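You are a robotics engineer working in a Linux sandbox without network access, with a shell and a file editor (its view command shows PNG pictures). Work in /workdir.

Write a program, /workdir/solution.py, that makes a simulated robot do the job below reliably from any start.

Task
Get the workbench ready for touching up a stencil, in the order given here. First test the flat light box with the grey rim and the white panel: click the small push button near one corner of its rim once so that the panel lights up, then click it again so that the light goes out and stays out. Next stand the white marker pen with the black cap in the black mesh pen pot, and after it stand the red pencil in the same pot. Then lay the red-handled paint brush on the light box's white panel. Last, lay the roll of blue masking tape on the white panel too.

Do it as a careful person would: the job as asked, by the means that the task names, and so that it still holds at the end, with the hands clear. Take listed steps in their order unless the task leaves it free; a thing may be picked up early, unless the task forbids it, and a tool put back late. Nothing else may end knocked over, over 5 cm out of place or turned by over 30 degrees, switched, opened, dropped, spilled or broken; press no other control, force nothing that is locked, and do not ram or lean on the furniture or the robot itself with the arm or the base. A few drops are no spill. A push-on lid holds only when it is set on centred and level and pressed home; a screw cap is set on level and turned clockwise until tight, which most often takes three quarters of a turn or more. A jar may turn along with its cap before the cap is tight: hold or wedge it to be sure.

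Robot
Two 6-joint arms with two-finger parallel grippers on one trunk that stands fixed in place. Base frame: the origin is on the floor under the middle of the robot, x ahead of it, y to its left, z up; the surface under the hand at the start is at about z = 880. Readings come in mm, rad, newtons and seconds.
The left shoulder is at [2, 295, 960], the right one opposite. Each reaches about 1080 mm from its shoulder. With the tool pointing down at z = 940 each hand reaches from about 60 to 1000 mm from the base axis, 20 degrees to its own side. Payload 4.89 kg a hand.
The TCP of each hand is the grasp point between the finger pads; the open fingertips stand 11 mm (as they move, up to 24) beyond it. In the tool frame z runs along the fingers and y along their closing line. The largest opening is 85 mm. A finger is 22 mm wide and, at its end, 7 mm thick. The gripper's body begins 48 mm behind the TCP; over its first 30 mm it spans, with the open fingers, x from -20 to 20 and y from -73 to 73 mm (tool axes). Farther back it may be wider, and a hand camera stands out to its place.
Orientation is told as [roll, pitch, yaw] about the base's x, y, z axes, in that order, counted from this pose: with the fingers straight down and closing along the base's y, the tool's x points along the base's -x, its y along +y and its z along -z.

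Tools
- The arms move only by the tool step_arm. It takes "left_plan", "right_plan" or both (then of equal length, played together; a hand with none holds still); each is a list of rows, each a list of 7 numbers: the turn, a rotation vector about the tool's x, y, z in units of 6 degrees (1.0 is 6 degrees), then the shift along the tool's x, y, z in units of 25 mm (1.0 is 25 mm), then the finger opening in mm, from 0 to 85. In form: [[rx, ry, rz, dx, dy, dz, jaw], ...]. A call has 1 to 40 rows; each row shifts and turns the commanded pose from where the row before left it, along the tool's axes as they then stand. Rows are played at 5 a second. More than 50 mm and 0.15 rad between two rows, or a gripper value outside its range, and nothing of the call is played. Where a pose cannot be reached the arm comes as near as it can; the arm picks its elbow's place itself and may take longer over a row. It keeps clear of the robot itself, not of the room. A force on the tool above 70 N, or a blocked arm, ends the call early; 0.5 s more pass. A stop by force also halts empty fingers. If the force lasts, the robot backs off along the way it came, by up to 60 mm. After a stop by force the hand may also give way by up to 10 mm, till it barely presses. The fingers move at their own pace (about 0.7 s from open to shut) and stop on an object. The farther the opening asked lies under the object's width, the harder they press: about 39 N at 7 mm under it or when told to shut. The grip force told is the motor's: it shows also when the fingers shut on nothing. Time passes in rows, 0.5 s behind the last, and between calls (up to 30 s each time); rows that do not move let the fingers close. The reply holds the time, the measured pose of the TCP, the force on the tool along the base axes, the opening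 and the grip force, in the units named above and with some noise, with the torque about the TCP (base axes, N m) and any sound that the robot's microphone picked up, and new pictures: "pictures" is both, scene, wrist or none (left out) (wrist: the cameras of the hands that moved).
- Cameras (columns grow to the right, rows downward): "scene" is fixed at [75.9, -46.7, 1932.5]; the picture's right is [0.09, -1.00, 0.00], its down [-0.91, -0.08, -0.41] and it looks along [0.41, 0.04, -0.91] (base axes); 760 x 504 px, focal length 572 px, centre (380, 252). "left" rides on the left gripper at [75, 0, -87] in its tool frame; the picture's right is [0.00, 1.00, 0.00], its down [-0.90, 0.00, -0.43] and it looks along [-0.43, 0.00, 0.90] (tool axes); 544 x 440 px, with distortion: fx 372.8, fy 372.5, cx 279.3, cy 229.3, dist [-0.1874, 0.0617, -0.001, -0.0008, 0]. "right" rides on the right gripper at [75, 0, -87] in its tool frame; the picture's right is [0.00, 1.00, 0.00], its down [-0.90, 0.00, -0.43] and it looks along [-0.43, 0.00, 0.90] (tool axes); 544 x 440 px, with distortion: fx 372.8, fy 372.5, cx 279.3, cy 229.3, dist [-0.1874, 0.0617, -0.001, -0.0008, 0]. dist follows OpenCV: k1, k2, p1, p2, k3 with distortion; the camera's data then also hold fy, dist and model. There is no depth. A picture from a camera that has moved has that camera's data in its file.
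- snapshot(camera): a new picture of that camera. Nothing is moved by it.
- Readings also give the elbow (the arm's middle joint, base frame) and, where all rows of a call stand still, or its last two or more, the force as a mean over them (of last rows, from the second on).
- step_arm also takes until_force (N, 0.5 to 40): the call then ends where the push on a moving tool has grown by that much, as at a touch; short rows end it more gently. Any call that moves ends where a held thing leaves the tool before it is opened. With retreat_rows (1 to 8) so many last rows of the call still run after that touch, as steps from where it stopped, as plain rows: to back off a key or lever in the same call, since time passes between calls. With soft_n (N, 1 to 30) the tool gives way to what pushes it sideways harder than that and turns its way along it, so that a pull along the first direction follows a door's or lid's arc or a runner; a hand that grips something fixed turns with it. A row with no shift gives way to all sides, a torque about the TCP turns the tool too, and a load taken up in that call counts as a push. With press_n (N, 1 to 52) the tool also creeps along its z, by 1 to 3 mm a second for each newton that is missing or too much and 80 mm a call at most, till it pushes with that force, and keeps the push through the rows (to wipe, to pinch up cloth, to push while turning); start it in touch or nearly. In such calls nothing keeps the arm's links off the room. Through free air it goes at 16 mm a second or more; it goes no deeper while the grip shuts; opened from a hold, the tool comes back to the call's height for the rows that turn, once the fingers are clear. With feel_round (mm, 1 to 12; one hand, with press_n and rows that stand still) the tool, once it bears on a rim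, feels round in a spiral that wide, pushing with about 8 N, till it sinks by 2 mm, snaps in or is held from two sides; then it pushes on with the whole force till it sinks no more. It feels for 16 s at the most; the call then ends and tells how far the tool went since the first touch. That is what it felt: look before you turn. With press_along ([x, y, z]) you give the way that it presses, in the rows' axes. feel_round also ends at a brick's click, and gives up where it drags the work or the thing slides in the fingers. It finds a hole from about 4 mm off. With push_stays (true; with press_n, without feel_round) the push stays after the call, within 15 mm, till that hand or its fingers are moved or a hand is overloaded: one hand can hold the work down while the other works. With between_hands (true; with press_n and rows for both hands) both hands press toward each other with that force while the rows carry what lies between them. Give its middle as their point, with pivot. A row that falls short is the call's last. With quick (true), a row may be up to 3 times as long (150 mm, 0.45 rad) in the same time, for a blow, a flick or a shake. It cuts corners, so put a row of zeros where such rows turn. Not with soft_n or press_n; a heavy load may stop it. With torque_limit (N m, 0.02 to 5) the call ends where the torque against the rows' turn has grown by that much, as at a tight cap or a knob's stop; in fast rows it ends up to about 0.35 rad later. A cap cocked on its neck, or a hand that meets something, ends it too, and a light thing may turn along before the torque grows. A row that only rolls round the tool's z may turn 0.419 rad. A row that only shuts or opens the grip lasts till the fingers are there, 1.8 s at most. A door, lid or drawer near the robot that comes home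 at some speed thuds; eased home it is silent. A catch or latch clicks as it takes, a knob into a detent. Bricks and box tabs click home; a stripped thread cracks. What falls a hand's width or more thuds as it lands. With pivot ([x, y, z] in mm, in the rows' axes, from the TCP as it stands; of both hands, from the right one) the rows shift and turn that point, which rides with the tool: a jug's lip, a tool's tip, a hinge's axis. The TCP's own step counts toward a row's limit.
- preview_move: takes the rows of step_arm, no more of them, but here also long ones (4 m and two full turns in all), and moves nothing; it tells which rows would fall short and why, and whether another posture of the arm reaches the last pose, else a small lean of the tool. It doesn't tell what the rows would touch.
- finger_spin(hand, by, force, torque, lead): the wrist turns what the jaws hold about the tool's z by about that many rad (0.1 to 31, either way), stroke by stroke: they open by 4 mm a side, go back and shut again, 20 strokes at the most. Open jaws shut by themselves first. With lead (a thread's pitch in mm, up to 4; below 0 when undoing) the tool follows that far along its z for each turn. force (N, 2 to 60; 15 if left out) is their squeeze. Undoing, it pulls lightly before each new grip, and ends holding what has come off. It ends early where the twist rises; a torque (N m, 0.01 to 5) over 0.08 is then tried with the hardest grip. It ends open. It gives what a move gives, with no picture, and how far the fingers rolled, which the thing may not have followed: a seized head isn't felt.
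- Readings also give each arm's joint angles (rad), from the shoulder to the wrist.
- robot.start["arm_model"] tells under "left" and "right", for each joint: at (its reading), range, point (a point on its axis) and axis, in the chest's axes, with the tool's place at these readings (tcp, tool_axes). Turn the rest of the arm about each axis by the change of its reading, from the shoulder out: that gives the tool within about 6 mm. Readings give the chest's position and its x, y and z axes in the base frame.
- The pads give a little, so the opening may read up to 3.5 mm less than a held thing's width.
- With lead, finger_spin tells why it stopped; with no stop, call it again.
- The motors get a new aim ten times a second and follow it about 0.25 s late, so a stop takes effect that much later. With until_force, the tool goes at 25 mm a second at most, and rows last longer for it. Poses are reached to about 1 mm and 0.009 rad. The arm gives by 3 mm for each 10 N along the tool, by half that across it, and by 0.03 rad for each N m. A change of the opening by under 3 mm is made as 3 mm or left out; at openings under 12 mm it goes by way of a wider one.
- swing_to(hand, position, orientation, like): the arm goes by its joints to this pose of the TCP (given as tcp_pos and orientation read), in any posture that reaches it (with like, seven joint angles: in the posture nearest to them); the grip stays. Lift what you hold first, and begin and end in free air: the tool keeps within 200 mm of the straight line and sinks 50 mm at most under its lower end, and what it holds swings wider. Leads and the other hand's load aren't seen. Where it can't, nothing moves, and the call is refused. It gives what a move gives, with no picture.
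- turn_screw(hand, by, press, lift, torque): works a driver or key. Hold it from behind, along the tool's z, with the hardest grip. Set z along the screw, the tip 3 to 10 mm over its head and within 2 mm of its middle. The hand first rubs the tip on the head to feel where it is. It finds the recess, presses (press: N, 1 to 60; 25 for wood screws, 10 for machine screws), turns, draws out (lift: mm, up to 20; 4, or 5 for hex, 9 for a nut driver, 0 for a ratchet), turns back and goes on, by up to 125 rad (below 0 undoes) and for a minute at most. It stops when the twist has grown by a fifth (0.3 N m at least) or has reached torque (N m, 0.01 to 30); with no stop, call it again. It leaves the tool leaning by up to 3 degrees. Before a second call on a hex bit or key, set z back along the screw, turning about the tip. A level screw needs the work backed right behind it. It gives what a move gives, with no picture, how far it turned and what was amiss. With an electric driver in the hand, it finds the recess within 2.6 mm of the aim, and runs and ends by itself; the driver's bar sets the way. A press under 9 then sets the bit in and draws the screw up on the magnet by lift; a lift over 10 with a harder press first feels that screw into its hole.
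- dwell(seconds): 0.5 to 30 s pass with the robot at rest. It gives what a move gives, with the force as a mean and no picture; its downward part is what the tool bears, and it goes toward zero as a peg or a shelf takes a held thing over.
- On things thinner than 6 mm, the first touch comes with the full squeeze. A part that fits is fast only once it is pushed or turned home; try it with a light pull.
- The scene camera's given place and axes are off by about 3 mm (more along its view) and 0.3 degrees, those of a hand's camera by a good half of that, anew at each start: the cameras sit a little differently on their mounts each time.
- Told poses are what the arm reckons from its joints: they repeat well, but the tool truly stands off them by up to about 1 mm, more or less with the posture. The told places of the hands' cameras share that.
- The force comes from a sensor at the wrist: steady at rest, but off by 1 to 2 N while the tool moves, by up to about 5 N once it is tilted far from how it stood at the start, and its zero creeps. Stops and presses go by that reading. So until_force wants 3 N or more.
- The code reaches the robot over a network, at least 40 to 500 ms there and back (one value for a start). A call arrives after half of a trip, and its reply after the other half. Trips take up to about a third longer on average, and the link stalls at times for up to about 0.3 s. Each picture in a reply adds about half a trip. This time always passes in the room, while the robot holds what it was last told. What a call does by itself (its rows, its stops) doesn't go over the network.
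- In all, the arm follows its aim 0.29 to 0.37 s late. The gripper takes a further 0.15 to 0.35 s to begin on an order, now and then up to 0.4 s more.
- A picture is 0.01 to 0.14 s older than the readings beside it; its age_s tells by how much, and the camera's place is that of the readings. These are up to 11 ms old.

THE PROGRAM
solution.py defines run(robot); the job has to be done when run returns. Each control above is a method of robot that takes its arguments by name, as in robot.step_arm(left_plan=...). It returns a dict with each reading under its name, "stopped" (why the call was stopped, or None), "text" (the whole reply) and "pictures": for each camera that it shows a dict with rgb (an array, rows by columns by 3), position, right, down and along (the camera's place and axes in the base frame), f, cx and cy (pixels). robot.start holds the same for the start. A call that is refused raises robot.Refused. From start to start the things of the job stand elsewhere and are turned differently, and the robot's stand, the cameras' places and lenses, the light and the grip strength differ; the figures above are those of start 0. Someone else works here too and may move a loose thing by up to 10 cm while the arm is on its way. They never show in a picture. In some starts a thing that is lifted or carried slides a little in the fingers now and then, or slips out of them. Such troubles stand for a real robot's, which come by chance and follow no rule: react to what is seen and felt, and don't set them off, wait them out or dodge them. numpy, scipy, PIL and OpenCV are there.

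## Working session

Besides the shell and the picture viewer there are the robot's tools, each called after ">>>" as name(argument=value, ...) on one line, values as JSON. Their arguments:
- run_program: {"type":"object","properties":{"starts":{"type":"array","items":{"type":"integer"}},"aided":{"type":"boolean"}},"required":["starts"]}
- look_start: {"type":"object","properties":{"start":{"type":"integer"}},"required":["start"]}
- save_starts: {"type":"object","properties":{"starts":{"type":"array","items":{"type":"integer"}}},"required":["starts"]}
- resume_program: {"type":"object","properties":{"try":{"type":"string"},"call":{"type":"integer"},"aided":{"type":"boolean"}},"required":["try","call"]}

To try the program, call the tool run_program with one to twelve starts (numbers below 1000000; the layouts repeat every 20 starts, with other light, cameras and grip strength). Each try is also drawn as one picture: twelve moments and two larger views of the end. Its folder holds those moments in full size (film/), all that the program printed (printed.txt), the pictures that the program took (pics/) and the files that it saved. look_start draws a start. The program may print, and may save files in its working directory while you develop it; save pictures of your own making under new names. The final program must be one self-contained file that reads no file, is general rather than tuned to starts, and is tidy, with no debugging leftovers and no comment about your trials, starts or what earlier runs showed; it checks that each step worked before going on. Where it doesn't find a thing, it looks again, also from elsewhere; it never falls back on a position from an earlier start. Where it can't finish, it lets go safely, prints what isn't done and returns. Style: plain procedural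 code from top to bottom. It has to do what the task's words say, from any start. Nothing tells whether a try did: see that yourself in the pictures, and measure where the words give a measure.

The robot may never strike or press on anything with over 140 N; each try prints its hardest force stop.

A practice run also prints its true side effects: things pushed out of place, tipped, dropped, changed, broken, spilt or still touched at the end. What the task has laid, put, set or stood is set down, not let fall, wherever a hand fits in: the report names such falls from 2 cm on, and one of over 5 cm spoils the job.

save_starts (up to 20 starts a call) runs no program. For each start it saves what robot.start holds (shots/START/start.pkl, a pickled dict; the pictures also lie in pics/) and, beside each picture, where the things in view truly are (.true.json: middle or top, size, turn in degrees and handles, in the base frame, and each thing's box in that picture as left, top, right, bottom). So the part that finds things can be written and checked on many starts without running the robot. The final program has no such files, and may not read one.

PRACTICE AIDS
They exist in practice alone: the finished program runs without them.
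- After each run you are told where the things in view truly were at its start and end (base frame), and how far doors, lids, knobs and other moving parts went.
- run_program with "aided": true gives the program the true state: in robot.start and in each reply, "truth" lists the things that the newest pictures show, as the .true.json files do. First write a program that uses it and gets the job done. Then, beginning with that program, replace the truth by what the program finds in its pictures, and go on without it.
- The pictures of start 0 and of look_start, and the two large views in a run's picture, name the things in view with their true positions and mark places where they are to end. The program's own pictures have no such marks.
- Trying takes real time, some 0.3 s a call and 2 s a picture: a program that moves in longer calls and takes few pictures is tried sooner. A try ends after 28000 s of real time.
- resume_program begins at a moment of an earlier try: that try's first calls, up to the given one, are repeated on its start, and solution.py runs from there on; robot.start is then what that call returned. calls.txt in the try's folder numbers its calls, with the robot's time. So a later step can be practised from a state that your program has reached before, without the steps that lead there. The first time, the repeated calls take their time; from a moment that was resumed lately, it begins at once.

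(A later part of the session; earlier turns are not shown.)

View /tmp/rr.png

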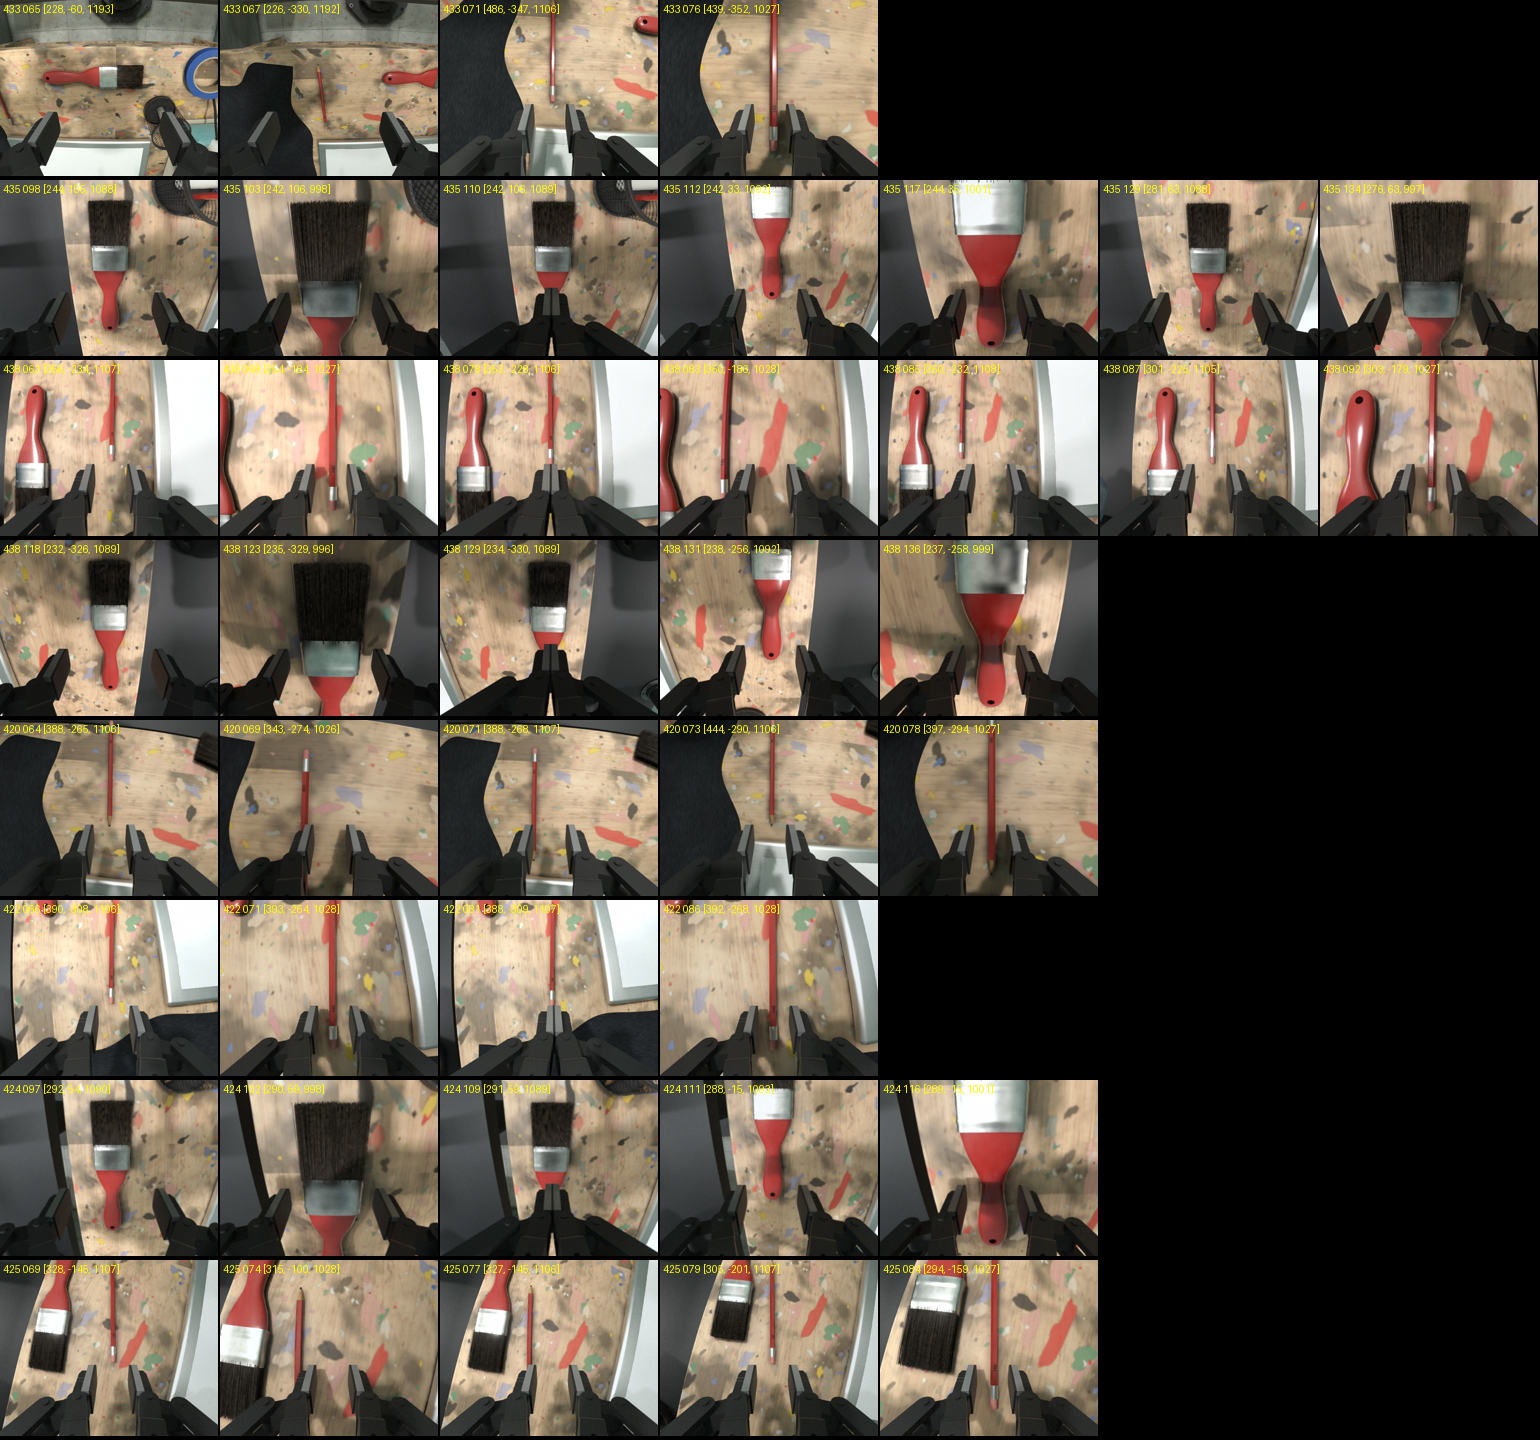

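```bash
cd /workdir && sed -n 98,122p runs/050_start435/calls.txt | tr '\n' ';'; echo; ls runs/050_start435/pics | grep png | tail -14 | tr '\n' ' '; echo; awk 'length>120' solution.py; grep -n -i -E "# DEV|truth|open\(|pickle|[^.]log\(|trial|start [0-9]|earlier" solution.py; python3 -m pyflakes solution.py 2>&1 | head; python3 - <<'EOF'
import ast,re
src=open('solution.py').read(); t=ast.parse(src)
names=[n.name for n in t.body if isinstance(n,ast.FunctionDef)]+[x.id for n in t.body if isinstance(n,ast.Assign) for tt in n.targets for x in ast.walk(tt) if isinstance(x,ast.Name)]
print('unused:',[n for n in names if len(re.findall(r'\b'+n+r'\b',src))<2])
EOF
grep -n "print(" solution.py; cmp solution.py runs/051_start429/solution.py && echo same
```

```text
98 255.9 s snapshot;99 262.9 s step_arm;100 264.0 s step_arm;101 264.3 s snapshot;102 266.2 s step_arm;103 267.9 s step_arm;104 272.6 s step_arm;105 272.9 s snapshot;106 275.1 s step_arm;107 277.4 s step_arm;108 281.3 s step_arm;109 283.0 s step_arm;110 286.6 s step_arm;111 291.6 s step_arm;112 293.3 s step_arm;113 293.6 s snapshot;114 296.8 s step_arm;115 299.1 s step_arm;116 299.4 s snapshot;117 303.8 s step_arm;118 304.1 s snapshot;119 310.7 s step_arm;120 313.4 s step_arm;121 313.7 s snapshot;122 316.1 s step_arm;
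112_right.png 117_right.png 126_scene.png 129_right.png 134_right.png 143_scene.png 146_right.png 148_scene.png 151_left.png 153_left.png 158_left.png 169_scene.png 172_left.png 175_scene.png 
python3.13: No module named pyflakes
unused: []
1335:            print(f"The {name} is caught on something, and pulling harder would drag that along.")
1375:        print("The robot refused a call:", refusal)
1380:    print("Not done: " + "; ".join(todo.values()) + "." if todo else "All steps are done.")
same
```

View /workdir/runs/050_start435/film.png

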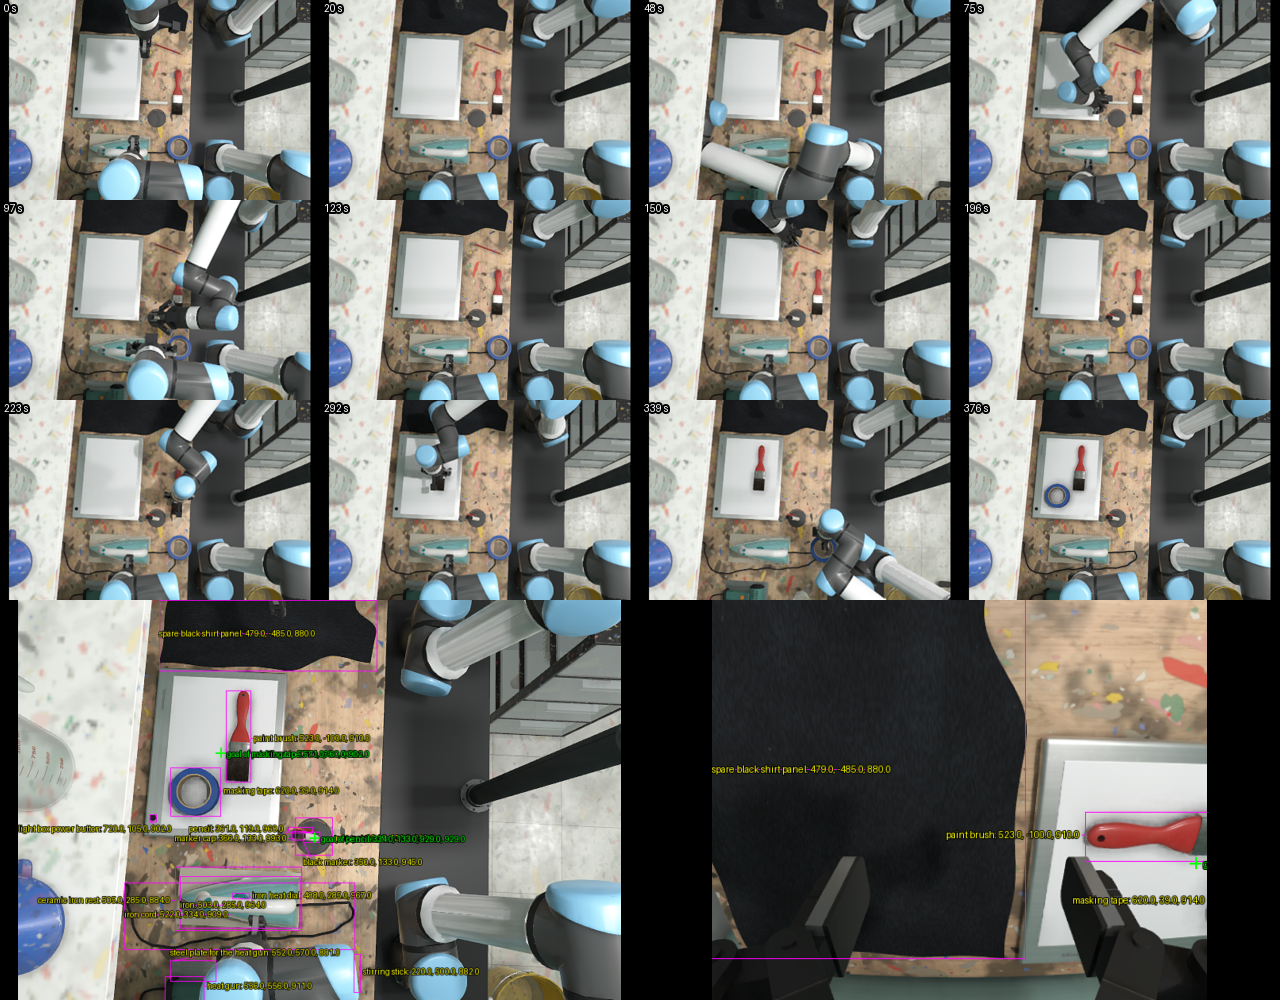

